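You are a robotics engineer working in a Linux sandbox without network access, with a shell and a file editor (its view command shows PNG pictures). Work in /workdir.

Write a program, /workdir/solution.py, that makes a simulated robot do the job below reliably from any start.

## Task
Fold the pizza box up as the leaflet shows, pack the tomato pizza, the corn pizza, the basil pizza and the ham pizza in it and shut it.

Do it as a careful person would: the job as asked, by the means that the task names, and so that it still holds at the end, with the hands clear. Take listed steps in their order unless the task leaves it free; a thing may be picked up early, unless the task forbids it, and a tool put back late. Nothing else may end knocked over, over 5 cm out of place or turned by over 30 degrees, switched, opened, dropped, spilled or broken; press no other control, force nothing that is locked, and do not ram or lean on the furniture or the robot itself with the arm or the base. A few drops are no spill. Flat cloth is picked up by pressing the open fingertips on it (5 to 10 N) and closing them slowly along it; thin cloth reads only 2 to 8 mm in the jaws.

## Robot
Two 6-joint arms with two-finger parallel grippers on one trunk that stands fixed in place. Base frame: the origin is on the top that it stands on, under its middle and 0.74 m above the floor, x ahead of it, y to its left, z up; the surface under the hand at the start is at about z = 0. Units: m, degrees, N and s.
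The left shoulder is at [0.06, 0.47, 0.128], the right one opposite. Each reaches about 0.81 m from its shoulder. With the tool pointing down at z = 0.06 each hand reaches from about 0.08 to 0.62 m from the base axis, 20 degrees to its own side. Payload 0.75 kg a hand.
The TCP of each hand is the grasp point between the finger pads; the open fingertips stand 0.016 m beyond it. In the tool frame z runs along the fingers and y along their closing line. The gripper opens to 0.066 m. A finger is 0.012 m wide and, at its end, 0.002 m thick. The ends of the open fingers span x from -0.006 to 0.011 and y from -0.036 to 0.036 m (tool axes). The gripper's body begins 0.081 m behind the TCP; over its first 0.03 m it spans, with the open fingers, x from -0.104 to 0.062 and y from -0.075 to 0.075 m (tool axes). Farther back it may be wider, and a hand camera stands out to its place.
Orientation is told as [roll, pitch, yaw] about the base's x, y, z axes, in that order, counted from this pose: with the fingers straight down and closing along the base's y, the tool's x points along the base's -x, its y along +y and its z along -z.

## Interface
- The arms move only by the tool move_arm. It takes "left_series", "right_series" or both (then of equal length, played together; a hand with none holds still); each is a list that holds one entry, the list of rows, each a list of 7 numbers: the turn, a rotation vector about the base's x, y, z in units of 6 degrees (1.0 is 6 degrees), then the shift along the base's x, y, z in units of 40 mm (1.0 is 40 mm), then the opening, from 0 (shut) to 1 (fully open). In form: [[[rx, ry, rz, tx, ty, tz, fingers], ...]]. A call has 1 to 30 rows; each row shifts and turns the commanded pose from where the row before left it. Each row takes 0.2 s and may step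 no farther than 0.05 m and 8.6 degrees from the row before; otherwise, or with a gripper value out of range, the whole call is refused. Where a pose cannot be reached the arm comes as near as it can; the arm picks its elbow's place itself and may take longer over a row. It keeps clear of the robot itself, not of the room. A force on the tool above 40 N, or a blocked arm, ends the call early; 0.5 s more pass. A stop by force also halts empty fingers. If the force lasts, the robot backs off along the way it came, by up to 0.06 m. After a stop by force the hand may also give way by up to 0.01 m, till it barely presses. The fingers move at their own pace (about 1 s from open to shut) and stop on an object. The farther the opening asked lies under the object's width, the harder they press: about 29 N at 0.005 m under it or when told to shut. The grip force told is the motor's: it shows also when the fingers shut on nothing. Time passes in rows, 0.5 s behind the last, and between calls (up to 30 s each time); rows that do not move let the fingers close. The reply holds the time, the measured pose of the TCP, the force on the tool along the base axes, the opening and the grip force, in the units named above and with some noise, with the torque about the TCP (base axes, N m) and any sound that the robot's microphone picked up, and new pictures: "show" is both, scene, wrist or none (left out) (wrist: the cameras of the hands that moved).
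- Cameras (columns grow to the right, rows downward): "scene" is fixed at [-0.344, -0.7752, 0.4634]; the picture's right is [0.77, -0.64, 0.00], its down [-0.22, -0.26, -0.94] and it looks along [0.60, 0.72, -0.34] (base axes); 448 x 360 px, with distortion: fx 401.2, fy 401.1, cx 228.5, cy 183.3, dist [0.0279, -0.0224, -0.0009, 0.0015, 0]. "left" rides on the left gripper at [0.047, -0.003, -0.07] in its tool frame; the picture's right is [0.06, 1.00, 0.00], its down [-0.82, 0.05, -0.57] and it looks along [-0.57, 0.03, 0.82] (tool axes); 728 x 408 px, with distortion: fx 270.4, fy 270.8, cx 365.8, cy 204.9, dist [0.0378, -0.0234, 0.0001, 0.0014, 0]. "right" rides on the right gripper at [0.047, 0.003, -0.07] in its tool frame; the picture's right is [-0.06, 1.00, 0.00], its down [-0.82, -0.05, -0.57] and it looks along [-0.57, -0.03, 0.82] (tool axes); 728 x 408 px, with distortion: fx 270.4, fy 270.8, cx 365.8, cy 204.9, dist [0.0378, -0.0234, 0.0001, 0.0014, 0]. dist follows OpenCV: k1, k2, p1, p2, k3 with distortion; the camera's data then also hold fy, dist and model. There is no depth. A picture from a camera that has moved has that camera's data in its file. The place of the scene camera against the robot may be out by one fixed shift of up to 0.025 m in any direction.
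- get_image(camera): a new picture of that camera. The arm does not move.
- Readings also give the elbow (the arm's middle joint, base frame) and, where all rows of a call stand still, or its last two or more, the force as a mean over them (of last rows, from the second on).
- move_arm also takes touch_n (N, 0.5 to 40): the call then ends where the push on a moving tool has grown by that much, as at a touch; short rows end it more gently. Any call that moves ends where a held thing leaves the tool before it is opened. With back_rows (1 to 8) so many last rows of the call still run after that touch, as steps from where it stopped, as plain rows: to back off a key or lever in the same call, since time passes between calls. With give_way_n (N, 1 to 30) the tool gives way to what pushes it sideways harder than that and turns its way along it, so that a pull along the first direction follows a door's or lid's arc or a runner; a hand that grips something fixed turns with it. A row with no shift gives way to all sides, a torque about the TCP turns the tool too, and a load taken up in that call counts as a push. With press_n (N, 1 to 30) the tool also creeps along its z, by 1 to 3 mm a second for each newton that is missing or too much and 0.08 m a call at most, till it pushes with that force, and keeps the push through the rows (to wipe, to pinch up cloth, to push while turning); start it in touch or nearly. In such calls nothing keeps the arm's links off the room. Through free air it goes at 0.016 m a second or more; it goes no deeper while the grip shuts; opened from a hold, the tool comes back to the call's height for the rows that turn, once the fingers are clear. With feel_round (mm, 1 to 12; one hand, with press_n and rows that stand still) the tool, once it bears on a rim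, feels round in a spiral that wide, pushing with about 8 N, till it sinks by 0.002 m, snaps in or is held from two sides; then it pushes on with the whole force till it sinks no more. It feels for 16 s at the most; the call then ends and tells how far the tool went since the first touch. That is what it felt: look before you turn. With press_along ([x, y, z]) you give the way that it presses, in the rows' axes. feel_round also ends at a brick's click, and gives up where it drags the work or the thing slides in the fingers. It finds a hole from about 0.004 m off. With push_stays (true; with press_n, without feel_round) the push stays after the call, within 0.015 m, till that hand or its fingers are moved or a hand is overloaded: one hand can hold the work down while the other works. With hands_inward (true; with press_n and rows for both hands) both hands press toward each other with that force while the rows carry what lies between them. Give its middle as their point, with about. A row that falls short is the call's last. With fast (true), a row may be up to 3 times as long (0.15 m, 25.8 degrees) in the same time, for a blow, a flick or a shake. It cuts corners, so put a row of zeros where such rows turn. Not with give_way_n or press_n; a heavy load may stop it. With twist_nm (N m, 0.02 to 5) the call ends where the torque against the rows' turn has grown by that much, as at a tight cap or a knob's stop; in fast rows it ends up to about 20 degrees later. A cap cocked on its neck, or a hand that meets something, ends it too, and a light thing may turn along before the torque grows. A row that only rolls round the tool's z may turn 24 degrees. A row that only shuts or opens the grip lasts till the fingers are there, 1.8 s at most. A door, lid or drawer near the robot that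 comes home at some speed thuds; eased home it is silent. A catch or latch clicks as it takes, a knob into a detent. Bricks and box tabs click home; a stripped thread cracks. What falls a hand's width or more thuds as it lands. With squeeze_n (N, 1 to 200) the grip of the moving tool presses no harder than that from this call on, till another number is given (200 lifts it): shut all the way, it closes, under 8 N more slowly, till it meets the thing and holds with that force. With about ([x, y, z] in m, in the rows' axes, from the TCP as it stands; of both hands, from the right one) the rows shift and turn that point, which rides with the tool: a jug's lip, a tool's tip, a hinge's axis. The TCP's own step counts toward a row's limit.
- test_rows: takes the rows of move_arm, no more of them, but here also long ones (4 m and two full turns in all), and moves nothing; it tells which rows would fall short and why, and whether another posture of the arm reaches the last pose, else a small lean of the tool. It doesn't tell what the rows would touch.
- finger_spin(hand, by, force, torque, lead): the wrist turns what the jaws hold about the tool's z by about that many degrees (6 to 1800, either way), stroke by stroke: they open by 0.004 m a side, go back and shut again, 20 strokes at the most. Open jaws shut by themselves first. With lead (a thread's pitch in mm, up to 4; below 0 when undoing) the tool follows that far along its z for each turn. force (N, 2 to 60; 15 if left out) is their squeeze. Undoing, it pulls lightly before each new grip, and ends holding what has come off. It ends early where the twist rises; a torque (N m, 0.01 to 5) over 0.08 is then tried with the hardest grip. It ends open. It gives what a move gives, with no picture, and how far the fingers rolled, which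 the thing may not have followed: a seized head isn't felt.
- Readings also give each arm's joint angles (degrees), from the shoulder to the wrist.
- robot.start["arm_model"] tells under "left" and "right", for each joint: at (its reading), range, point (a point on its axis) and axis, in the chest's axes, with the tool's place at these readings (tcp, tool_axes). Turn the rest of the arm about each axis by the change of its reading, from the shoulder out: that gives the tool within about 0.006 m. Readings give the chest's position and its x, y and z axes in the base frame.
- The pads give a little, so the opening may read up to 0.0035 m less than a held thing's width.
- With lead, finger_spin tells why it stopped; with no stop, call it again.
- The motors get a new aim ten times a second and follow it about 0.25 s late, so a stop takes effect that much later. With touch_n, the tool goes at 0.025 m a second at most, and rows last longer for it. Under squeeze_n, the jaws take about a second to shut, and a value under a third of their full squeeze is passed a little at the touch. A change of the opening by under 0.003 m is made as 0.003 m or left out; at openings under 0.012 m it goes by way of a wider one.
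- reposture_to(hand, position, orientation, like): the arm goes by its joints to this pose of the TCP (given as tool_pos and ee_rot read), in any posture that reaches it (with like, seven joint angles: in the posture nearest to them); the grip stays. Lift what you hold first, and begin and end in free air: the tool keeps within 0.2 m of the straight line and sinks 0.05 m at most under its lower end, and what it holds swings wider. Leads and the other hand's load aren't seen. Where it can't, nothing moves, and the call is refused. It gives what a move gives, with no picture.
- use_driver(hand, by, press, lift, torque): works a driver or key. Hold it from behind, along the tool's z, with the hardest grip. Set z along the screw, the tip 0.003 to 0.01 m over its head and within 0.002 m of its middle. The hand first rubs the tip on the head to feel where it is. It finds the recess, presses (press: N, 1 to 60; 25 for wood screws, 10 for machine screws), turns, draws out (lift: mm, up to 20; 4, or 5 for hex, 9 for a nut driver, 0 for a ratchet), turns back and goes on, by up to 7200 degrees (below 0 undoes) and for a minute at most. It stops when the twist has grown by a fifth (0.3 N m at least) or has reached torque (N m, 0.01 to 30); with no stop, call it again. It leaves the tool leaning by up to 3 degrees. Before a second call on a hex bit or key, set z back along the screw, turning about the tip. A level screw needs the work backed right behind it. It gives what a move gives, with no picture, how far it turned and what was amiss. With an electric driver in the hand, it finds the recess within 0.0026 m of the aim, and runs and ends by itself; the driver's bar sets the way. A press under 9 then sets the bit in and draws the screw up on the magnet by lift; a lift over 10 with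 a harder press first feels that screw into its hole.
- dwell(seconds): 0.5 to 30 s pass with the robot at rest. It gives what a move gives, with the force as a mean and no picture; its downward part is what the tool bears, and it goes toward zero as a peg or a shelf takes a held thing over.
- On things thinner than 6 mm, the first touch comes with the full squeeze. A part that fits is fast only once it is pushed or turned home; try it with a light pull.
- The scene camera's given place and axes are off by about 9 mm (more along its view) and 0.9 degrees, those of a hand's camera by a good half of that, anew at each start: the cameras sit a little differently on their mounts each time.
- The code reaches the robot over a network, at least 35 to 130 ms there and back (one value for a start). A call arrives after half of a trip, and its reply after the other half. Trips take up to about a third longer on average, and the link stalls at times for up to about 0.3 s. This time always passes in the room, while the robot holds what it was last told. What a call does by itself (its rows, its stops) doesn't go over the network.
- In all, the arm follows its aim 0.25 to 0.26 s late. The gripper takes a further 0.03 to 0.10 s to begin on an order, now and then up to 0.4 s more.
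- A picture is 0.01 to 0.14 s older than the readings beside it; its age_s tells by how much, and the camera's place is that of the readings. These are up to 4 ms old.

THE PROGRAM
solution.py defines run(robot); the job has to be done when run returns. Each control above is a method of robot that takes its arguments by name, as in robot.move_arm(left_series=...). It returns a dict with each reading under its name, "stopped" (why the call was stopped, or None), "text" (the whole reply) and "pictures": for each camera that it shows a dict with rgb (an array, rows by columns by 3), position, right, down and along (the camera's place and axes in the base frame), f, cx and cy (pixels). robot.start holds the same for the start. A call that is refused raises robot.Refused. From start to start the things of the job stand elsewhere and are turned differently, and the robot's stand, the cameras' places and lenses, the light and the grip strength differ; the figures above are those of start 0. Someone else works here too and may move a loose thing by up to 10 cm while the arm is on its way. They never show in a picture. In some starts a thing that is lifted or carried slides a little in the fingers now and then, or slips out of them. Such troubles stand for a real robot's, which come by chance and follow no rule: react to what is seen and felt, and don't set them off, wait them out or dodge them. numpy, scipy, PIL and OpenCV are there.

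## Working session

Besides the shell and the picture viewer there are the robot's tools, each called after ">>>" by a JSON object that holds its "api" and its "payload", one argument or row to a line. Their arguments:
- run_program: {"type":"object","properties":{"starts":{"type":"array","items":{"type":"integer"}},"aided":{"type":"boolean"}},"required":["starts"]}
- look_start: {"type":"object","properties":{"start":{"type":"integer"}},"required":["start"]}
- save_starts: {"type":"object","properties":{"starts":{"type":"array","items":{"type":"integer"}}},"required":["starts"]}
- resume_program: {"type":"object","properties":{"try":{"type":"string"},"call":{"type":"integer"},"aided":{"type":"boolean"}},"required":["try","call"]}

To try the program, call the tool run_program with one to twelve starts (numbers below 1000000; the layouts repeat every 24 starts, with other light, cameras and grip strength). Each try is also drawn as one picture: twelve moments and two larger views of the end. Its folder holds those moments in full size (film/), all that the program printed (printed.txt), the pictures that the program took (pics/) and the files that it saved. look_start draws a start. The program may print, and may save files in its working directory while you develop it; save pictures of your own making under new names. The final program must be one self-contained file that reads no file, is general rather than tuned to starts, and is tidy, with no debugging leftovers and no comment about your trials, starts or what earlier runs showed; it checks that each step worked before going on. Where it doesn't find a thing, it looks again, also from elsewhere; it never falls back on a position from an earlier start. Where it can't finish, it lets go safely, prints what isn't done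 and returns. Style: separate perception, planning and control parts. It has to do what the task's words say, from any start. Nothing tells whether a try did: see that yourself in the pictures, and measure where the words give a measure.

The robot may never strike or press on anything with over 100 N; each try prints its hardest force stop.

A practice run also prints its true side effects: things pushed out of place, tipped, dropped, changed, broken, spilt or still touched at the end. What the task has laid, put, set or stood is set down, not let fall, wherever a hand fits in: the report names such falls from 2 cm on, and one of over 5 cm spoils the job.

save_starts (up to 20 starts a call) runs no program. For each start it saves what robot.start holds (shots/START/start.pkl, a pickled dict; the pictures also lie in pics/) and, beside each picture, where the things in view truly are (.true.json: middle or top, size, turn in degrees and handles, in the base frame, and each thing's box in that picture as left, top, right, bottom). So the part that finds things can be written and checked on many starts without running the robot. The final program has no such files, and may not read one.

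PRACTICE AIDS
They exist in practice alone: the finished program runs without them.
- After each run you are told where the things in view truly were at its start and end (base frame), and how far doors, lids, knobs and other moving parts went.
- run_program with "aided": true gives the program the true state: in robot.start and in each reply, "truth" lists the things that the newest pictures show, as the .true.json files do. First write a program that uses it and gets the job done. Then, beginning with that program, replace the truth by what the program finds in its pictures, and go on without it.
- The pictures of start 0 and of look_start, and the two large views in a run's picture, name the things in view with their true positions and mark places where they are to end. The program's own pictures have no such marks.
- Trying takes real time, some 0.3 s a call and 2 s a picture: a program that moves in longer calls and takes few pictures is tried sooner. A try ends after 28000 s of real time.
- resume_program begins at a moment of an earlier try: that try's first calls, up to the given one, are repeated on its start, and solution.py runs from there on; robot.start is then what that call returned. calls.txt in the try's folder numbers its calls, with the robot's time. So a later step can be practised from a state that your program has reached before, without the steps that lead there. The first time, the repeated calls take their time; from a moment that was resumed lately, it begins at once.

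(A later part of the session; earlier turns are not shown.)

```bash
cd /workdir; cat src/a_geometry.py src/a_model.py
```

```text
import re

import cv2
import numpy as np
from scipy.optimize import least_squares

MM = 0.001
UP = np.array([0.0, 0.0, 1.0])


# =============================================================== geometry and arm model

def unit(v):
    v = np.asarray(v, float)
    return v / np.linalg.norm(v, axis=-1, keepdims=True)


def rot(vec):
    """Rotation matrix of a rotation vector."""
    return cv2.Rodrigues(np.asarray(vec, float))[0]


def rotvec(mat):
    """Rotation vector of a rotation matrix, exact for small angles too."""
    v = np.array([mat[2, 1] - mat[1, 2], mat[0, 2] - mat[2, 0], mat[1, 0] - mat[0, 1]]) / 2
    sine, cosine = np.linalg.norm(v), (np.trace(mat) - 1) / 2
    if sine < 1e-6:
        return v if cosine > 0 else cv2.Rodrigues(mat)[0].ravel()
    return v * np.arctan2(sine, cosine) / sine


def turn(axis, degrees):
    return rot(unit(axis) * np.radians(degrees))


def nearest_rotation(mat):
    u, _, vt = np.linalg.svd(np.asarray(mat, float))
    return u @ vt


def from_rpy(rpy):
    """Tool axes (as columns) of a roll, pitch, yaw reading."""
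    return (turn(UP, rpy[2]) @ turn([0, 1, 0], rpy[1]) @ turn([1, 0, 0], rpy[0])
            @ np.diag([-1.0, 1.0, -1.0]))


def to_rpy(axes):
    m = axes @ np.diag([-1.0, 1.0, -1.0])
    return np.degrees([np.arctan2(m[2, 1], m[2, 2]), -np.arcsin(m[2, 0]), np.arctan2(m[1, 0], m[0, 0])])


def tool_axes(fingers, camera_side):
    """Tool axes with the fingers along one direction and the camera toward another."""
    z = unit(fingers)
    x = unit(np.asarray(camera_side, float) - z * np.dot(camera_side, z))
    return np.column_stack([x, np.cross(z, x), z])


class Unfinished(Exception):
    """A step that cannot be completed."""


class ArmModel:
    """Kinematics of one arm, with the corrections that the pictures have shown."""

    JOINTS = [0, 1, 3, 4, 5, 6]
    TIP = np.array([4.0, 0.0, 16.0]) * MM       # middle of the fingertips from the TCP, tool axes
    LINK_MASS = np.array([0.8, 0.32, 0.41, 0.11, 0.65])

    def __init__(self, model, chest):
        self.zero = np.radians(model["at"])[self.JOINTS]
        self.limits = np.radians(model["range"])[self.JOINTS]
        self.points = np.array(model["point"])[self.JOINTS] + chest
        self.axes = unit(np.array(model["axis"])[self.JOINTS])
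        self.tcp = np.array(model["tcp"]) + chest
        self.tcp_axes = nearest_rotation(np.array(model["tool_axes"]).T)
        self.shoulder = self.points[1]
        self.correction = np.zeros(12)          # joint offsets, tip shift, tip turn

    def chain(self, q):
        """TCP, tool axes, joint axes and joint points as the motors would read them."""
        m, t, axes, points = np.eye(3), np.zeros(3), [], []
        for axis, point, angle in zip(self.axes, self.points, q - self.zero):
            axes.append(m @ axis)
            points.append(m @ point + t)
            step = rot(axis * angle)
            t = t + m @ (point - step @ point)
            m = m @ step
        return m @ self.tcp + t, m @ self.tcp_axes, np.array(axes), np.array(points)

    def solve(self, position, axes, q):
        """Joint angles near q for a TCP pose, and whether they reach it."""
        q = np.array(q, float)
        for _ in range(40):
            p, m, ax, pt = self.chain(q)
            miss = np.r_[position - p, 0.2 * rotvec(axes @ m.T)]
            if np.abs(miss).max() < 1e-5:
                return q, True
            jac = np.r_[np.cross(ax, p - pt).T, 0.2 * ax.T]
            step = np.linalg.solve(jac.T @ jac + 1e-6 * np.eye(6), jac.T @ miss)
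            step *= min(1.0, 0.4 / np.abs(step).max())
            q = np.clip(q + step, self.limits[:, 0] + 0.04, self.limits[:, 1] - 0.04)
        return q, False

    def tip(self, q, correction=None):
        """True pose of the fingertips' middle at the joint readings q."""
        c = self.correction if correction is None else correction
        p, m, _, _ = self.chain(q + c[:6])
        return p + m @ (self.TIP + c[6:9]), m @ rot(c[9:])

    def reach(self, position, axes, q):
        """Joint readings at which the fingertips truly have this pose."""
        c = self.correction
        m = axes @ rot(-c[9:])
        q, ok = self.solve(position - m @ (self.TIP + c[6:9]), m, q + c[:6])
        return q - c[:6], ok

    def weight_torque(self, q):
        p, m, ax, pt = self.chain(q)
        centres = np.vstack([(pt[1:4] + pt[2:5]) / 2, pt[5], p - 0.11 * m[:, 2] - 0.01 * m[:, 0]])
        torque = np.zeros(6)
        for j in range(1, 6):
            lever = self.LINK_MASS[j - 1:] @ (centres[j - 1:] - pt[j])
            torque[j] = np.cross(lever, -9.81 * UP) @ ax[j]
        return torque

    def force_torque(self, q, force, lever):
        """Joint torques that make a point, lever along the closing line, push with this force."""
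        p, m, ax, pt = self.chain(q)
        return np.cross(ax, p + m @ (self.TIP + [0, lever, 0]) - pt) @ force


# =============================================================== the box's model

def box_panels():
    """name: (parent, crease's middle, outward direction, convex outline) of the flat blank, in mm.

    The box's frame has x away from the robot's mast, y toward the lid and z up."""
    both = lambda half: half + [(-x, y) for x, y in half[::-1]]
    panels = {
        "base": (None, (0, 0), (1, 0), both([(86.5, -91.5), (86.5, 91.5)])),
        "front wall": ("base", (0, -91.5), (0, -1), both([(87, -141.5), (87, -91.5)])),
        "wall top": ("front wall", (0, -141.5), (0, -1), both([(84, -148.5), (84, -141.5)])),
        "inner wall": ("wall top", (0, -148.5), (0, -1), both([(81, -198), (84, -148.5)])),
        "back wall": ("base", (0, 91.5), (0, 1), both([(87, 91.5), (87, 141.5)])),
        "lid": ("back wall", (0, 141.5), (0, 1), both([(82, 141.5), (82, 314.7)])),
        "lid flap": ("lid", (0, 314.7), (0, 1), both([(77.5, 314.7), (65.5, 356.5)])),
    }
    for side, s in (("near", -1), ("far", 1)):
        mirrored = lambda outline: [(s * x, y) for x, y in outline]
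        panels[f"{side} wall"] = ("base", (s * 86.5, 0), (s, 0),
                                  mirrored([(86.5, -88), (136.5, -88), (136.5, 88), (86.5, 88)]))
        panels[f"{side} front ear"] = (f"{side} wall", (s * 112, -88), (0, -1), mirrored(
            [(89.5, -88), (89.5, -149), (124.5, -149), (134.5, -129), (134.5, -88)]))
        panels[f"{side} back ear"] = (f"{side} wall", (s * 112, 88), (0, 1), mirrored(
            [(89.5, 88), (134.5, 88), (134.5, 125), (125, 144.5), (89.5, 144.5)]))
        panels[f"{side} wing"] = ("lid", (s * 82, 230), (s, 0), mirrored(
            [(82, 146), (96, 152), (110, 166), (123.7, 192), (123.7, 292), (82, 308)]))
    return panels


def edge_samples(panels, card):
    """Points on both faces' outlines of all panels: panel number, flat place and direction."""
    samples = []
    for number, (_, _, _, outline) in enumerate(panels.values()):
        corners = np.array(outline, float) * MM
        for a, b in zip(corners, np.roll(corners, -1, 0)):
            length = np.linalg.norm(b - a)
            for s in np.arange(3 * MM, length - 2 * MM, 4 * MM):
                point = a + (b - a) * s / length
                on_tab = point[1] < -197 * MM and 28 * MM < abs(point[0]) < 67 * MM
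                samples += [(number, [*point, z], [*unit(b - a), 0]) for z in (0, card) if not on_tab]
    return [np.array(column) for column in zip(*samples)]


class Box:
    """The blank as the leaflet draws it."""

    CARD = 3 * MM
    PANELS = box_panels()
    NAMES = list(PANELS)
    EDGE_PANEL, EDGE_POINT, EDGE_ALONG = edge_samples(PANELS, CARD)


def box_frame(place):
    """Origin and axes of the box from its middle and the heading of its lid."""
    x, y, heading = place
    toward_lid = np.array([np.cos(heading), np.sin(heading), 0.0])
    across = np.cross(toward_lid, UP)
    return np.array([x, y, 0.0]), np.column_stack([across * np.sign(across[0]), toward_lid, UP])


def panel_poses(angles, frame):
    """For each panel the matrix and shift that take its flat points to the base frame."""
    mats, shifts = [], []
    for (parent, middle, outward, _), angle in zip(Box.PANELS.values(), angles):
        if parent is None:
            shift, mat = frame
        else:
            k = Box.NAMES.index(parent)
            hinge = np.array([middle[0] * MM, middle[1] * MM, Box.CARD / 2])
            fold = rot(np.array([outward[1], -outward[0], 0]) * angle)
            mat, shift = mats[k] @ fold, shifts[k] + mats[k] @ (hinge - fold @ hinge)
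        mats.append(mat)
        shifts.append(shift)
    return np.array(mats), np.array(shifts)


def carried(poses, panel, flat):
    return np.einsum("nij,nj->ni", poses[0][panel], flat) + poses[1][panel]


def borne_by(name):
    """Marks the panel of this name and those that hang on it."""
    marks = np.zeros(len(Box.NAMES), bool)
    for k, (panel, (parent, *_)) in enumerate(Box.PANELS.items()):
        marks[k] = panel == name or (parent is not None and marks[Box.NAMES.index(parent)])
    return marks


def box_covers(poses, eye, points, which=None):
    """Whether the rays from the eye through the points meet the card (of the marked panels)."""
    covered = np.zeros(len(points), bool)
    for k, (mat, shift, (_, _, _, outline)) in enumerate(zip(*poses, Box.PANELS.values())):
        if which is not None and not which[k]:
            continue
        start, rays = (eye - shift) @ mat, (points - eye) @ mat
        corners = np.array(outline) * MM
        inward = (np.roll(corners, -1, 0) - corners)[:, ::-1] * [-1, 1]
        inward *= np.sign(((corners.mean(0) - corners) * inward).sum(1))[:, None]
        for z in np.linspace(0, Box.CARD, 3):
            far = (z - start[2]) / (rays[:, 2] + 1e-12)
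            hit = start[:2] + rays[:, :2] * far[:, None]
            covered |= (far > 0) & (hit @ inward.T >= (corners * inward).sum(1)).all(1)
    return covered
```

```bash
cd /workdir; cat src/d_control.py dev.py
```

```text
# =============================================================== control

class Aim:
    """A place for the fingertips: pose, opening, and a push that acts lever along the closing line."""

    def __init__(self, position, axes, opening, push=(0, 0, 0), lever=0.0):
        self.position = np.array(position, float)
        self.axes = axes
        self.opening = opening
        self.push = np.array(push, float)
        self.lever = lever

    def but(self, **changes):
        return Aim(**{**vars(self), **changes})

    def shifted(self, shift):
        return self.but(position=self.position + shift)

    def toward(self, other, share):
        mix = lambda a, b: a + (b - a) * share
        return Aim(mix(self.position, other.position), rot(rotvec(other.axes @ self.axes.T) * share) @ self.axes,
                   mix(self.opening, other.opening), mix(self.push, other.push), mix(self.lever, other.lever))


class Hand:
    """One arm: its readings, its commanded pose, and the feed-forward for its soft joints."""

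    FULL = 0.066
    PLAY = np.radians([0.37, 0.6, 0.5, 0.13, 0.13, 0.28])       # lag that friction causes
    SAG = np.radians([0.0, 0.16, 0.14, 2.5, 0.7, 0.0])          # per N m of the arm's weight
    MOST_BIAS = np.radians([1.5, 1.2, 1.2, 3.0, 2.5, 2.0])
    STIFFNESS = np.array([100.0, 265.0, 227.0, 20.0, 37.0, 10.4])

    def __init__(self, name, start):
        self.name = name
        self.model = ArmModel(start["arm_model"][name], np.array(start["chest position"]))
        self.mount = None
        self.bias = np.zeros(6)
        self.lean = np.zeros(6)
        self.read(start)
        self.commanded = self.model.chain(self.q)[:2]
        self.accept_pose()

    def read(self, reply):
        get = lambda key: np.array(reply[f"{self.name}_{key}"], float)
        coarse = np.radians(get("joint angles"))[ArmModel.JOINTS]
        self.q, ok = self.model.solve(get("tool_pos"), from_rpy(get("ee_rot")), coarse)
        if not ok or np.abs(self.q - coarse).max() > 0.01:
            self.q = coarse
        self.opening = float(get("gripper_width"))
        self.force = get("wrist_force")
        self.grip = float(get("finger_force"))

    def pose(self):
        return self.model.tip(self.q)

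    def accept_pose(self):
        """Takes the place where the hand stands as its aim."""
        self.aim = Aim(*self.pose(), self.opening)
        self.aim_q = self.q.copy()

    def halted(self):
        """After a stop the robot holds the hand where it stands."""
        self.commanded = self.model.chain(self.q - self.SAG * self.model.weight_torque(self.q))[:2]

    def learn(self, share=1.0):
        """Puts what the joints miss into the feed-forward; a joint that has to turn back takes up its play."""
        miss = self.aim_q - self.q
        self.bias = np.clip(self.bias + share * miss, -self.MOST_BIAS, self.MOST_BIAS)
        self.lean = np.where(np.abs(miss) > np.radians(0.08), np.sign(miss), self.lean)

    def strain(self, q, aim):
        """How far the joints' command must lie ahead for the aim's push."""
        return self.model.force_torque(q, aim.push, aim.lever) / self.STIFFNESS

    def rows(self, aims):
        """Rows of move_arm for a series of close aims; advances the commanded pose."""
        rows, q, lean, (position, axes) = [], self.aim_q, self.lean, self.commanded
        strain = self.strain(q, self.aim)
        for aim in aims:
            new_q, ok = self.model.reach(aim.position, aim.axes, q)
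            if not ok:
                raise Unfinished(f"the {self.name} hand cannot reach {aim.position.round(3)}")
            new_strain = self.strain(new_q, aim)
            lean = np.clip(lean + (new_q - q + 0.3 * (new_strain - strain)) / np.radians(0.15), -1, 1)
            q, strain = new_q, new_strain
            ahead = self.PLAY * lean - self.SAG * self.model.weight_torque(q) + self.bias + strain
            p, m, _, _ = self.model.chain(q + ahead)
            spin, shift = np.degrees(rotvec(m @ axes.T)), p - position
            spin *= min(1.0, 8.5 / (np.linalg.norm(spin) + 1e-9))
            shift *= min(1.0, 0.049 / (np.linalg.norm(shift) + 1e-9))
            position, axes = position + shift, rot(np.radians(spin)) @ axes
            rows.append([*map(float, spin / 6), *map(float, shift / 0.04),
                         float(np.clip(aim.opening / self.FULL, 0, 1))])
        return rows, (aims[-1], q, lean, (position, axes))

    def commit(self, state):
        self.aim, self.aim_q, self.lean, self.commanded = state


def spaced(start, aims, step, degrees):
    """The way through the aims, cut into rows no longer than step and degrees."""
    series = []
    for aim in aims:
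        far = max(np.linalg.norm(aim.position - start.position) / step,
                  np.degrees(np.linalg.norm(rotvec(aim.axes @ start.axes.T))) / degrees,
                  abs(aim.opening - start.opening) / 0.015,
                  np.linalg.norm(aim.push - start.push) / 3)
        count = max(1, int(np.ceil(far - 1e-6)))
        series += [start.toward(aim, (k + 1) / count) for k in range(count)]
        start = aim
    return series


class Arms:
    """Moves the hands and takes their pictures."""

    def __init__(self, robot):
        self.robot = robot
        self.hands = {name: Hand(name, robot.start) for name in ("left", "right")}
        self.reply = robot.start

    def note(self, reply):
        self.reply = reply
        for hand in self.hands.values():
            hand.read(reply)

    def restart(self, hand, position, axes):
        """Sends a hand to a TCP pose in free air, which makes its commanded pose known."""
        self.note(self.robot.reposture_to(hand=hand.name, position=[float(v) for v in position],
                                          orientation=[float(v) for v in to_rpy(axes)]))
        hand.commanded = (np.array(position, float), axes)
        hand.accept_pose()

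    def move(self, ways, step=0.03, degrees=6.5, **options):
        """Takes each hand of {hand: [aims]} through its aims, the hands together."""
        series = {hand: spaced(hand.aim, aims, step, degrees) for hand, aims in ways.items()}
        count, first = max(map(len, series.values())), 0
        while first < count:
            parts = {hand: (aims + aims[-1:] * count)[first:min(first + 30, count)] for hand, aims in series.items()}
            rows = {f"{hand.name}_series": [hand.rows(aims)[0]] for hand, aims in parts.items()}
            self.note(self.robot.move_arm(**rows, **options))
            stopped = self.reply["stopped"] or ""
            row = re.search(r"row (\d+)", stopped)
            done = int(row[1]) if row else 30
            for hand, aims in parts.items():
                hand.commit(hand.rows(aims[:max(done, 1)])[1])
            for hand in self.hands.values() if stopped else ():
                hand.halted()
                series.setdefault(hand, [hand.aim])
            if stopped and "left the tool" not in stopped:
                raise Unfinished(stopped)
            first += max(done - bool(stopped), 1)

    def go(self, hand, *aims, **options):
        self.move({hand: list(aims)}, **options)

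    def track(self, hand, *aims, step=0.004, degrees=4.0, rows=3, **options):
        """Goes through the aims in short calls, and after each makes up for what the load has bent the arm."""
        series = spaced(hand.aim, aims, step, degrees)
        for first in range(0, len(series), rows):
            self.go(hand, *series[first:first + rows], **options)
            hand.bias = np.clip(hand.bias + 0.7 * (hand.aim_q - hand.q), -hand.MOST_BIAS, hand.MOST_BIAS)

    def settle(self, hand, within=1.0 * MM, tries=3):
        """Corrects a hand in free air by its readings."""
        for _ in range(tries):
            position, axes = hand.pose()
            near = (np.linalg.norm(position - hand.aim.position) < within
                    and np.linalg.norm(rotvec(axes @ hand.aim.axes.T)) < np.radians(0.5))
            hand.learn()
            if near:
                break
            self.go(hand, hand.aim)

    def picture(self, name):
        return self.robot.get_image(camera=name)["pictures"][name]
"""development harness (not part of the solution)"""
import pickle,glob,os,sys,time
for _f in sorted(glob.glob('/workdir/src/*.py')): exec(compile(open(_f).read(),_f,'exec'))
np.set_printoptions(suppress=True,linewidth=200,precision=1)
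LOG=None; ONLY=[]
def log(*a):
    global LOG
    LOG=LOG or open('log.txt','a',buffering=1); print(*a,file=LOG)
class Counting:
    def __init__(s,robot,n=0): s.r=robot; s.n=n; s.start=robot.start; s.Refused=robot.Refused; s.truth={}; s.fresh={}; s.see(robot.start)
    def see(s,r):
        if r.get('pictures'):
            s.fresh={t['name'].replace('pizza box ',''):t for t in r.get('truth') or []}; s.truth.update(s.fresh)
    def __getattr__(s,k):
        def f(**kw):
            r=getattr(s.r,k)(**kw); s.n+=1; s.see(r)
            open('texts.txt','a').write('--- %d %s\n%s\n'%(s.n,k,r['text']))
            odd=[l for l in r['text'].split('\n') if not l.startswith(('left_','right_','time','chest','left joints','right joints','taken'))]
            if odd: log('  [call %d]'%s.n,' | '.join(odd)[:300])
            return r
        return f
class X:
    """experiment helper"""
    def __init__(s,robot):
        s.rb=Counting(robot); s.arms=Arms(s.rb); s.w=World(s.arms.hands); s.k=0
    def save(s,name):
        rb,rep=s.rb,s.arms.reply; s.rb=s.arms.robot=s.arms.reply=None; s.n=rb.n; s.tr=rb.truth
        pickle.dump(s,open(f'ck_{name}.pkl','wb')); s.rb=s.arms.robot=rb; s.arms.reply=rep; log('== checkpoint',name,'call',rb.n)
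    @staticmethod
    def load(robot,run,name):
        s=pickle.load(open(glob.glob(f'/workdir/runs/{run}_*/ck_{name}.pkl')[0],'rb')); s.rb=s.arms.robot=Counting(robot,s.n); s.rb.truth={**s.tr,**s.rb.truth}; s.k=0; return s
    def P(s,x,y,z): o,A=s.w.frame(); return o+A@np.array([x,y,z])*MM
    def V(s,x,y,z): return s.w.frame()[1]@np.array([x,y,z],float)
    def inbox(s,p): o,A=s.w.frame(); return (p-o)@A*1000
    def aim(s,p,fingers,cam,w=0,push=(0,0,0)): return Aim(s.P(*p),tool_axes(s.V(*fingers),s.V(*cam)),w*MM,s.V(*push))
    def rep(s,h,tag=''):
        p,R=h.pose(); A=s.w.frame()[1]
        log(tag,'F' if h is s.F else 'L','tip',s.inbox(p),'err',(p-h.aim.position)@A*1000,np.degrees(rotvec(R@h.aim.axes.T))@A,'w',round(h.opening*1000,1),h.grip,'force',h.force@A)
    def nm(s,k):
        a,b=('far','near') if s.w.state[26]%(2*np.pi)<np.pi else ('near','far')
        return k.replace('right',a).replace('left',b).replace(' side',' wall').replace('lid wing','wing')
    def angles(s,T=None): return {s.nm(k):round(t['now']) for k,t in (T or s.rb.fresh).items() if 'now' in t and abs(t['now'])>.6 and (not ONLY or any(o in s.nm(k) for o in ONLY))}
    def boxerr(s):
        b=s.rb.fresh.get('pizza box inside'.replace('pizza box ','')) or None; b=s.rb.fresh.get('pizza box')
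        return '' if not b else f"box {s.inbox(np.array(b['centre']))-[0,0,1.5]} {(b['yaw']+90-np.degrees(s.w.state[26])+180)%360-180:.1f} tilt {b['tilt']}"
    def show(s,pic,name,tag,view=None):
        im=np.ascontiguousarray(pic['rgb'][...,::-1]).copy()
        if view is not None:
            for p in box_edges(view,s.w.frame(),s.w.state[27:])[2]: cv2.circle(im,tuple(np.round(p).astype(int)),1,(0,0,255),-1)
        if name!='scene': im=im[::-1,::-1].copy()
        cv2.putText(im,f'{s.k} {tag}',(5,20),0,.6,(0,255,255),2); cv2.imwrite(f's{s.k:02d}.png',im); s.k+=1
    def snap(s,h,tag=''):
        name=h if isinstance(h,str) else h.name; pic=s.arms.picture(name); s.show(pic,name,tag); log('   snap',s.k-1,tag,s.angles(),s.boxerr()); return pic
    def truthbox(s):
        b=s.rb.truth['pizza box']; s.w.state[24:27]=[*b['centre'][:2],np.radians(b['yaw']+90)]
    def look(s,h,tag='look',**k):
        pic=s.arms.picture(h.name); pickle.dump((s.w,h,pic,s.angles(),k),open(f'look{s.k:02d}.pkl','wb')); t=time.time(); r=s.w.observe(h,pic,**k); t=time.time()-t
        for g in s.arms.hands.values(): g.aim=g.aim.but(position=g.model.tip(g.aim_q)[0],axes=g.model.tip(g.aim_q)[1])
        s.show(pic,h.name,tag,s.w.view(h,pic)); T=s.angles()
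        log('   look',s.k-1,tag,r and f'{r[0].sum()}/{r[1].sum()}',s.w.state[24:26]*1000,round(np.degrees(s.w.state[26])-90,1),s.boxerr(),{n:(round(s.w.angle(n)),T.get(n)) for n in Box.NAMES if abs(s.w.angle(n))>1 or n in T}); return r
    def sync(s,h,tag='sync'):
        name=h if isinstance(h,str) else h.name; pic=s.arms.picture(name); before=pickle.dumps((s.w,h,pic)); w=s.w; e=s.boxerr(); T=s.rb.fresh
        b=T.get('pizza box')
        if b: w.state[24:27]=[*b['centre'][:2],w.state[26]+np.radians((b['yaw']+90-np.degrees(w.state[26])+180)%360-180)]
        for k,t in T.items():
            if 'now' in t:
                if s.nm(k) in Box.NAMES: w.expect(s.nm(k),t['now'],1)
                else: log('??',k)
        if name!='scene': pickle.dump((before,w.state.copy(),[s.nm(k) for k in T]),open(f'sync{s.k:02d}.pkl','wb'))
        s.show(pic,name,tag,None if name=='scene' else w.view(h,pic)); log('   sync',s.k-1,tag,s.angles(),e)
    def setup(s):
        s.truthbox(); s.w.loosen(.002,.6); m=np.sign(np.sin(s.w.state[26])); H=s.arms.hands; s.m=m
        s.L,s.F=(H['left'],H['right']) if m>0 else (H['right'],H['left'])
        for h in (s.L,s.F):
            sg=1 if h.name=='left' else -1; R=from_rpy([0,20,-65*sg]); s.arms.restart(h,[0.2,0.26*sg,0.2],R); shots=[]
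            for w in (.033,.066):
                s.arms.go(h,h.aim.but(opening=w)); s.arms.go(h,h.aim); pic=s.arms.picture(h.name); v=View(pic); p,R=h.pose()
                shots.append((v.at((v.position-p)@R,R.T@v.axes) if not shots else v.at(shots[0][0].position,shots[0][0].axes),h.opening))
            h.mount,q=fit_mount(shots); log('mount',h.mount[0]*1000,q)
        for h,sg in ((s.L,1),(s.F,-1)):
            h.home=h.aim
            for k,(p,f,c) in enumerate((((0,130,170),(0,.25,-1),(0,1,0)),((-10,100,120),(.1,0,-1),(-1,1,0)),((10,100,110),(-.2,0,-1),(1,.6,0)))):
                s.arms.go(h,s.aim((p[0],p[1]*sg,p[2]),(f[0],f[1]*sg,f[2]),(c[0],c[1]*sg,0),66)); s.look(h,reach=30 if k==0 else 15)
            s.arms.go(h,h.home)
        log(np.degrees(s.w.state[[0,1,2,3,4,5,12,13,14,15,16,17]]))
class Mock:
    """kinematic stand-in for the robot: checks reach only"""
    class Refused(Exception): pass
    def __init__(s): s.start={}
def mock(run,name):
    x=X.load(Mock(),run,name); A=x.arms; x.qs={h.name:[] for h in A.hands.values()}
    def move(ways,step=.03,degrees=6.5,**o):
        for h,aims in ways.items():
            for a in spaced(h.aim,aims,step,degrees):
                try: h.commit(h.rows([a])[1])
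                except Unfinished: print('UNREACHED',h.name,x.inbox(a.position),np.degrees(h.aim_q)); raise
                h.q=h.aim_q; h.opening=a.opening; x.qs[h.name].append(np.degrees(h.q))
    A.move=move; x.sync=lambda h,tag='': print('  at',tag,h.name,np.degrees(h.q)); x.rb=type('R',(),{'dwell':lambda s,**k:0})()
    global log; log=lambda *a:0
    return x
```

```bash
cd /workdir; cat exp.py
```

```text
"""experimental steps (not part of the solution)"""
from dev import *
def follow(x,h,before):
    p0,R0=before; p1,R1=h.pose(); w=x.w; dy=rotvec(R1@R0.T)[2]; w.state[24:26]=(p1+rot(UP*dy)@(np.r_[w.state[24:26],0]-p0))[:2]; w.state[26]+=dy; w.loosen(.004,2)
def drag(x,h,shift):
    A=x.arms; a=x.aim((0,20,3),(0,0,-1),(0,1,0),66); A.go(h,a.shifted(UP*.06),a.shifted(UP*.01)); A.go(h,a,a.but(push=-7*UP),step=.006)
    before=h.pose(); b=a.shifted(shift); A.go(h,b.but(push=-7*UP),b,step=.008); follow(x,h,before)
    A.go(h,b.shifted(UP*.015),step=.008); A.go(h,b.shifted(UP*.07))
def carry(x,h,target,s=1):
    A=x.arms; w=x.w; old=w.state[24:27].copy(); n='far wall' if s>0 else 'near wall'
    at=lambda z,wd: x.aim((s*87,20,z),(0,0,-1),(0,1,0),wd)
    A.go(h,at(75,50),at(20,50)); A.go(h,at(20,0),squeeze_n=200); A.go(h,at(20,0)); x.rep(h,'grip'); before=h.pose()
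    a=at(24,0); w.state[24:27]=target; b,c,d=at(24,0),at(20,0),at(75,50); w.state[24:27]=old
    A.go(h,a,b,c,step=.01,degrees=3); x.rep(h,'moved'); follow(x,h,before); A.go(h,c.but(opening=.05),d)
def stroke(x,h,name,edge,cam,along=0,top=46,d=None,end=None,press=18,hold=8,verbose=False,rate=3,pull=6,sq=13,clear=0,over=4,high=0,beta=150):
    A=x.arms; _,mid,out,_=Box.PANELS[name]; u=x.V(*out,0); o=x.P(*mid,3)+x.V(*cam)*along*MM; e=on_panel(x,edge[0],(*edge[1],1.5))-o+1.5*MM*UP; R=np.hypot(e@u,e[2])*1000; th=np.arctan2(e[2],e@u)
    d=d or (9 if th<.1 else min(R-8,61-R*np.cos(th)))
    def at(roll,w,under=0,press=press,pull=0):
        r=np.radians(roll); c=u*np.cos(r)+UP*np.sin(r); ax=tool_axes(u*np.sin(r)-UP*np.cos(r),x.V(*cam))
        return Aim(o-u*d*MM+c*w/2*MM,ax,max(0,w-under)*MM,-press*UP-pull*u,-w/2*MM*np.sign(ax[:,1]@c))
    def rep(t):
        p,Rr=h.pose(); s=Rr[:,1]*np.sign(Rr[:,1]@u)*h.opening/2; f=lambda q: np.array([(q-o)@u,(q-o)@x.V(*cam),q[2]])*1000
        log('  ',t,'in',f(p-s),'out',f(p+s),'w',round(h.opening*1000,1),h.grip,'F',round(h.force@u),h.force[2],'yaw',round(np.degrees(rotvec(Rr@h.aim.axes.T))[2],1))
    flat=th<.1; r0=-3 if flat else -1; a=at(r0,66,press=0)
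    w=d+R*np.cos(th); b=a.shifted(u*clear*MM); A.go(h,b.shifted(UP*(.025+high*MM+R*MM*np.sin(th))),b.shifted(UP*.008)); A.settle(h); clear and A.go(h,a.shifted(UP*.006),step=.004); A.go(h,at(r0,66,press=3),step=.004)
    if flat and over: w-=over; A.go(h,at(r0,w,press=2),at(r0,w,press=2),squeeze_n=9)
    A.go(h,at(r0,w if flat and over else 66),at(r0,w-1,7,pull=pull*flat),at(r0,w-1,7,pull=pull*flat),squeeze_n=sq if flat else 9)
    if verbose: rep('sq')
    rise=R*np.sin(th); roll=r0
    span=lambda r: d*np.cos(np.radians(r))+np.sqrt(max(0,R*R-(rise+d*np.sin(np.radians(r)))**2))
    be=np.radians(beta); end=(d*np.sin(be)+1.5*np.cos(be)+1.5)/np.sin(be-np.radians(top))
    if flat:
        A.go(h,at(-2,w-1,7,pull=pull),at(-.5,w-1,7,pull=pull),at(20,w-2,7,pull=pull),degrees=rate); rep(20); A.go(h,at(top,w-4,7),degrees=rate)
    else:
        for nxt in [*range(12,top-5,12),top]:
            w=max(end,h.opening*1000+max(-6,span(nxt)-span(roll))); A.go(h,at(nxt,w,min(7,w-end)),degrees=3); roll=nxt
            if verbose: rep(nxt)
        for k in range(8):
            w=h.opening*1000
            if w<end+1 or (k and w>last-.7): break
            last=w; v=max(end,w-2); A.go(h,at(top,v,min(7,v-end)),squeeze_n=13)
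    rep(f'top d={d:.0f} end={end:.1f}'); x.rb.dwell(seconds=hold); x.sync(h,'top')
    a=at(top,66,press=0); w=h.opening*1000; h.aim=h.aim.but(opening=(w+3.5)*MM); A.go(h,at(top,w+3.5,press=2),at(top,w+3.5,press=0),*[at(top,v,press=0) for v in np.arange(w+8,66,6)],at(top,66,press=0),a.shifted(UP*.03+u*.004),a.shifted(UP*(.07+high*MM)))
def hold(x,h,p=(0,30),lean=(0,.5),cam=(0,1,0),press=15):
    a=x.aim((*p,3),(-lean[0],-lean[1],-1),cam,66); x.arms.go(h,a.shifted(UP*.08),a.shifted(UP*.01)); x.arms.go(h,a,a.but(push=-press*UP),step=.005)
def unhold(x,h):
    a=h.aim.but(push=(0,0,0)); x.arms.go(h,a,a.shifted(UP*.09))
def on_panel(x,name,flat,angles={}):
    ang=x.w.state[27:].copy()
    for n,v in angles.items(): ang[Box.NAMES.index(n)]=np.radians(v)
    return carried(panel_poses(ang,x.w.frame()),[Box.NAMES.index(name)],np.array([flat],float)*MM)[0]
def panel(x,name,angles={}):
    ang=x.w.state[27:].copy()
    for n,v in angles.items(): ang[Box.NAMES.index(n)]=np.radians(v)
    M,t=panel_poses(ang,x.w.frame()); k=Box.NAMES.index(name); return M[k],t[k]
def ear(x,h,s,end,top,r=38,depth=22,hold=8,wall=86):
    A=x.arms; side='far' if s>0 else 'near'; n=f'{side} {end} ear'; e=-1 if end=='front' else 1; wn=f'{side} wall'
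    def at(a,w,up=0,tilt=wall):
        M,t=panel(x,n,{n:a,wn:tilt}); ax=tool_axes(panel(x,n,{n:a,wn:wall})[0]@[-s,0,0],M@[0,e,0])
        return Aim(M@np.array([s*(134.5-depth),e*(88+r),1.5])*MM+t+UP*up*MM,ax,w*MM)
    a0=x.w.angle(n); w0=x.w.angle(wn)
    A.go(h,at(a0,30,70,w0),at(a0,30,35,w0)); A.go(h,at(a0,30,0,w0),at(a0,5),step=.01); x.rep(h,'start')
    A.go(h,*[at(a,5) for a in np.arange(a0,top,6)],at(top,5)); x.rep(h,'end'); x.rb.dwell(seconds=hold); x.sync(h,'ear')
    rest=.67*(top-12); A.go(h,at(top-5,9),*[at(a,9) for a in np.arange(top-6,rest,-6)],at(rest,9),at(rest,24)); A.go(h,at(rest,24,70))
def renew(x,h):
    x.arms.restart(h,*h.model.chain(h.q)[:2]); h.bias*=0
def rollover(x,h,cam=(-1,0,0),verbose=True,lam0=33,high=35,along=50):
    A=x.arms; rad=np.radians
    def at(O,lam,w,push=(0,0,0)):
        c=np.array([np.cos(rad(lam)),np.sin(rad(lam))]); m=np.array(O)+c*w/2
        return x.aim((along,*m),(0,c[1],-c[0]),cam,w,push)
    def raised(t,force=2.5):
        t=rad(t); d=np.array([-np.cos(t),np.sin(t)]); n=np.array([-np.sin(t),-np.cos(t)]); H=np.array([-91.5,1.5])
        O=H+(high-1.5)*d+1.5*n; corner=H+58.5*d+1.5*n; c=np.array([np.cos(rad(lam0)),np.sin(rad(lam0))])
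        return at(O+c*min(0,(corner-O)@c),lam0,66,(0,*(-n*force)))
    def rolled(psi,rho=36):
        phi=np.interp(psi,[52,70,90],[0,45,90]); p=rad(psi)
        h2=np.array([-91.5,51.5])+7*np.array([np.sin(rad(phi)),np.cos(rad(phi))])
        I=h2+rho*np.array([np.cos(p),-np.sin(p)])+1.5*np.array([np.sin(p),np.cos(p)])
        O=np.array([-93,min(high,I[1])]); v=I-O
        return at(O,np.degrees(np.arctan2(v[1],v[0])),np.hypot(*v),(0,np.interp(psi,[0,15],[2.5,0]),-np.interp(psi,[0,10,50,90],[0,2.5,2.5,0])))
    t0=x.w.angle('front wall'); a=raised(t0,0); back=-a.axes[:,2]; out=x.V(0,-1,0)
    low=a.shifted(out*.006)
    A.go(h,low.shifted(back*.09)); A.go(h,low.shifted(back*.02),low,step=.012)
    A.track(h,*[raised(t) for t in np.arange(t0,90,4)],*[raised(90)]*4,rows=4); x.rep(h,'up')
    if verbose: x.sync(h,'up')
    for lo,hi in ((-6,45),(45,60)):
        A.track(h,*[rolled(p) for p in np.arange(lo,hi+.1,3)],squeeze_n=15); x.rep(h,hi)
        if verbose: x.sync(h,str(hi))
    at=lambda z,f: x.aim((along,-88,z),(0,0,-1),cam,0,(0,0,-f))
    h.bias*=.5; A.go(h,at(24,6),squeeze_n=13); A.go(h,at(12,10),step=.004); A.go(h,at(12,0),at(12,0),squeeze_n=20); A.go(h,at(12,0),squeeze_n=12); x.rep(h,'pinch'); x.sync(h,'pinch')
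def seat(x,h,along=-58,f=28):
    A=x.arms; at=lambda z,f=0: x.aim((along,-84.5,z),(.15,-.2,-1),(0,1,0),3,(0,0,-f))
    A.go(h,at(100).shifted(x.V(0,.06,0)),at(80),at(64)); A.settle(h); x.rep(h,'over'); x.sync(h,'over'); A.go(h,at(57),step=.004)
    for z,p in ((56,8),(55,16),(54,22),(53,f)):
        A.go(h,at(z,p)); x.rep(h,p); x.sync(h,'press')
    A.go(h,at(56,0),at(80),at(100).shifted(x.V(0,.06,0))); h.bias*=0; x.sync(h,'off')
def rub(x,h,cam=(-1,0,0),sq=16,z0=24,push=24):
    A=x.arms; at=lambda z,f: x.aim((0,-88,z),(0,0,-1),cam,0,(0,0,-f))
    A.go(h,at(z0,5),squeeze_n=sq); A.go(h,at(z0,5)); x.rep(h,'pinch'); x.sync(h,'pinch')
    for z in np.linspace(z0,8,4):
        A.track(h,at(z,push)); x.rep(h,z); x.sync(h,'rub')
    A.go(h,at(8,10),squeeze_n=200); A.go(h,at(8,10)); x.rep(h,'hard'); x.sync(h,'hard')
    A.go(h,at(10,0).but(opening=.04)); x.sync(h,'open')
def presstop(x,h,f=26,hold=8,cam=(0,-1,0),y=-87):
    A=x.arms; at=lambda z,f=0: x.aim((0,y,z),(0,0,-1),cam,66,(0,0,-f))
    A.go(h,at(80),at(64)); A.settle(h); A.go(h,at(58),step=.004)
    for k,(z,p) in enumerate(((57,8),(56,16),(54,f))):
        A.track(h,at(z,p)); x.rep(h,p); x.sync(h,'press')
    x.rb.dwell(seconds=hold); x.sync(h,'press'); A.go(h,at(56,0),at(80)); h.bias*=0; x.sync(h,'off')
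def repinch(x,h,cam=(-1,0,0)):
    A=x.arms; at=lambda z,w,f=0: x.aim((0,-94+w/2 if w>12 else -88,z),(0,0,-1),cam,w,(0,0,-f))
    A.go(h,at(85,50).shifted(x.V(0,-.006,0))); A.go(h,at(20,50).shifted(x.V(0,-.006,0))); A.settle(h)
    A.track(h,*[at(20,w) for w in np.arange(50,7,-4)],squeeze_n=200); A.go(h,at(20,0,10)); A.go(h,h.aim); x.rep(h,'pinch'); x.sync(h,'pinch')
    A.go(h,at(20,0).but(opening=.05)); A.go(h,at(85,0).but(opening=.05)); h.bias*=0; x.sync(h,'free')
def first(x,h,name,R,cam,along=0,d=5,press=18,sq=13,sq2=6,pull=6,pull2=2,switch=4,rolls=(8,12,16,22,30),over=4):
    A=x.arms; _,mid,out,_=Box.PANELS[name]; u=x.V(*out,0); o=x.P(*mid,3)+x.V(*cam)*along*MM
    def at(roll,w,under=0,press=press,pull=0):
        r=np.radians(roll); c=u*np.cos(r)+UP*np.sin(r); ax=tool_axes(u*np.sin(r)-UP*np.cos(r),x.V(*cam))
        return Aim(o-u*d*MM+c*w/2*MM,ax,max(0,w-under)*MM,-press*UP-pull*u,-w/2*MM*np.sign(ax[:,1]@c))
    def rep(t):
        p,Rr=h.pose(); s=Rr[:,1]*np.sign(Rr[:,1]@u)*h.opening/2; f=lambda q: np.array([(q-o)@u,(q-o)@x.V(*cam),q[2]])*1000
        log('  ',t,'in',f(p-s),'out',f(p+s),'w',round(h.opening*1000,1),h.grip,'F',round(h.force@u),h.force[2]); x.sync(h,str(t))
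    r0=-3; a=at(r0,66,press=0); w=d+R
    A.go(h,a.shifted(UP*.025),a.shifted(UP*.008)); A.settle(h); A.go(h,at(r0,66,press=2),step=.004); h.bias*=0
    w-=over; A.go(h,at(r0,w,press=2),at(r0,w,press=2),squeeze_n=9)
    A.go(h,at(r0,w),at(r0,w-1,7,pull=pull),at(r0,w-1,7,pull=pull),squeeze_n=sq); rep('sq')
    A.go(h,at(-2,w-1,7,pull=pull),at(-.5,w-1,7,pull=pull),at(switch,w-1,7,pull=pull),degrees=3); rep(switch)
    for r in rolls:
        A.go(h,at(r,w-1,7,pull=pull2),degrees=3,squeeze_n=sq2); rep(r)
    w=h.opening*1000; top=r; h.aim=h.aim.but(opening=min(66,w+3.5)*MM); a=at(top,66,press=0); A.go(h,at(top,min(66,w+3.5),press=2),a,a.shifted(UP*.03+u*.004),a.shifted(UP*.07))
def rub(x,h,cam=(-1,0,0),sq=11,z0=32,push=16):
    A=x.arms; at=lambda z,f,w=0: x.aim((0,-88,z),(0,0,-1),cam,w,(0,0,-f))
    h.bias*=0; A.go(h,at(z0-6,0),squeeze_n=200); A.go(h,h.aim); x.rep(h,'pinch'); x.sync(h,'pinch')
    A.go(h,at(z0-6,0),squeeze_n=sq); x.rep(h,'soft'); x.sync(h,'soft')
    for z,f in ((z0-6,push),(18,push),(10,push),(6,push+4),(6,push+8)):
        A.go(h,at(z,f),step=.003); x.rep(h,z); x.sync(h,'rub')
    x.rb.dwell(seconds=6); x.sync(h,'rub')
    A.go(h,at(10,0,14),at(10,0,50)); x.sync(h,'open')
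def stroke2(x,h,name,R,cam,along=0,goal=155,P=17,S=9,pull=3,rate=3,d0=12,SB=6,hold=8,clear=0,high=0):
    A=x.arms; _,mid,out,_=Box.PANELS[name]; u=x.V(*out,0); v=np.cross(UP,u); v*=np.sign(v@x.V(1,1,0)); o=x.P(*mid,3)+v*along*MM
    th=np.radians(x.w.angle(name)); flat=R*np.sin(th)<4; reach=R*np.cos(th); d=d0 if flat else min(R-8,61-reach); w=d+reach; top=46 if th<.55 else 42
    def at(roll,w,under=0,press=P,pull=0):
        r=np.radians(roll); c=u*np.cos(r)+UP*np.sin(r); ax=tool_axes(u*np.sin(r)-UP*np.cos(r),x.V(*cam))
        return Aim(o-u*d*MM+c*w/2*MM,ax,max(0,w-under)*MM,-press*UP-pull*u,-w/2*MM*np.sign(ax[:,1]@c))
    def rep(t):
        p,Rr=h.pose(); s=Rr[:,1]*np.sign(Rr[:,1]@u)*h.opening/2; f=lambda q: np.array([(q-o)@u,(q-o)@v,q[2]])*1000
        log('  ',t,'in',f(p-s),'out',f(p+s),'w',round(h.opening*1000,1),h.grip,'F',round(h.force@u),h.force[2],'yaw',round(np.degrees(rotvec(Rr@h.aim.axes.T))[2],1))
    r0=-3.3 if flat else -1; a=at(r0,66,press=0); b=a.shifted(u*clear*MM)
    A.go(h,b.shifted(UP*(.025+high*MM+R*MM*np.sin(th))),b.shifted(UP*.008)); A.settle(h); clear and A.go(h,a.shifted(UP*.006),step=.004); A.go(h,at(r0,66,press=3),step=.004)
    if flat:
        w-=2; A.go(h,at(r0,w,press=3),at(r0,w,press=3),squeeze_n=S)
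        A.go(h,at(r0,w),at(r0,w-1,5,pull=pull),at(r0,w-1,5,pull=pull)); rep('sq')
        A.go(h,at(-2,w-1,5,pull=pull),at(-.5,w-1,5,pull=pull),at(20,w-2,5,pull=pull),at(top,w-4,5),degrees=rate)
    else:
        A.go(h,at(r0,66),at(r0,w-1,5),at(r0,w-1,5),squeeze_n=SB); rep('sq')
        rise=R*np.sin(th); roll=r0; span=lambda r: d*np.cos(np.radians(r))+np.sqrt(max(0,R*R-(rise+d*np.sin(np.radians(r)))**2))
        be=np.radians(goal); end=(d*np.sin(be)+1.5*np.cos(be)+1.5)/np.sin(be-np.radians(top))
        for nxt in [*range(12,top-5,12),top]:
            w=max(end,h.opening*1000+max(-6,span(nxt)-span(roll))); A.go(h,at(nxt,w,min(5,w-end)),degrees=3); roll=nxt
        rep('rolled')
        for k in range(10):
            w=h.opening*1000
            if w<end+1 or (k and w>last-.7): break
            last=w; t=max(end,w-2); A.go(h,at(top,t,min(5,t-end)),squeeze_n=9 if w>25 else 12)
    rep(f'top d={d:.0f}'+('' if flat else f' end={end:.1f}')); x.rb.dwell(seconds=hold); x.sync(h,'top')
    a=at(top,66,press=0); w=min(62,h.opening*1000); h.aim=h.aim.but(opening=(w+3.5)*MM); A.go(h,at(top,w+3.5,press=2),at(top,w+3.5,press=0),*[at(top,t,press=0) for t in np.arange(w+8,66,6)],a,a.shifted(UP*.03+u*.004),a.shifted(UP*(.07+high*MM)))
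```

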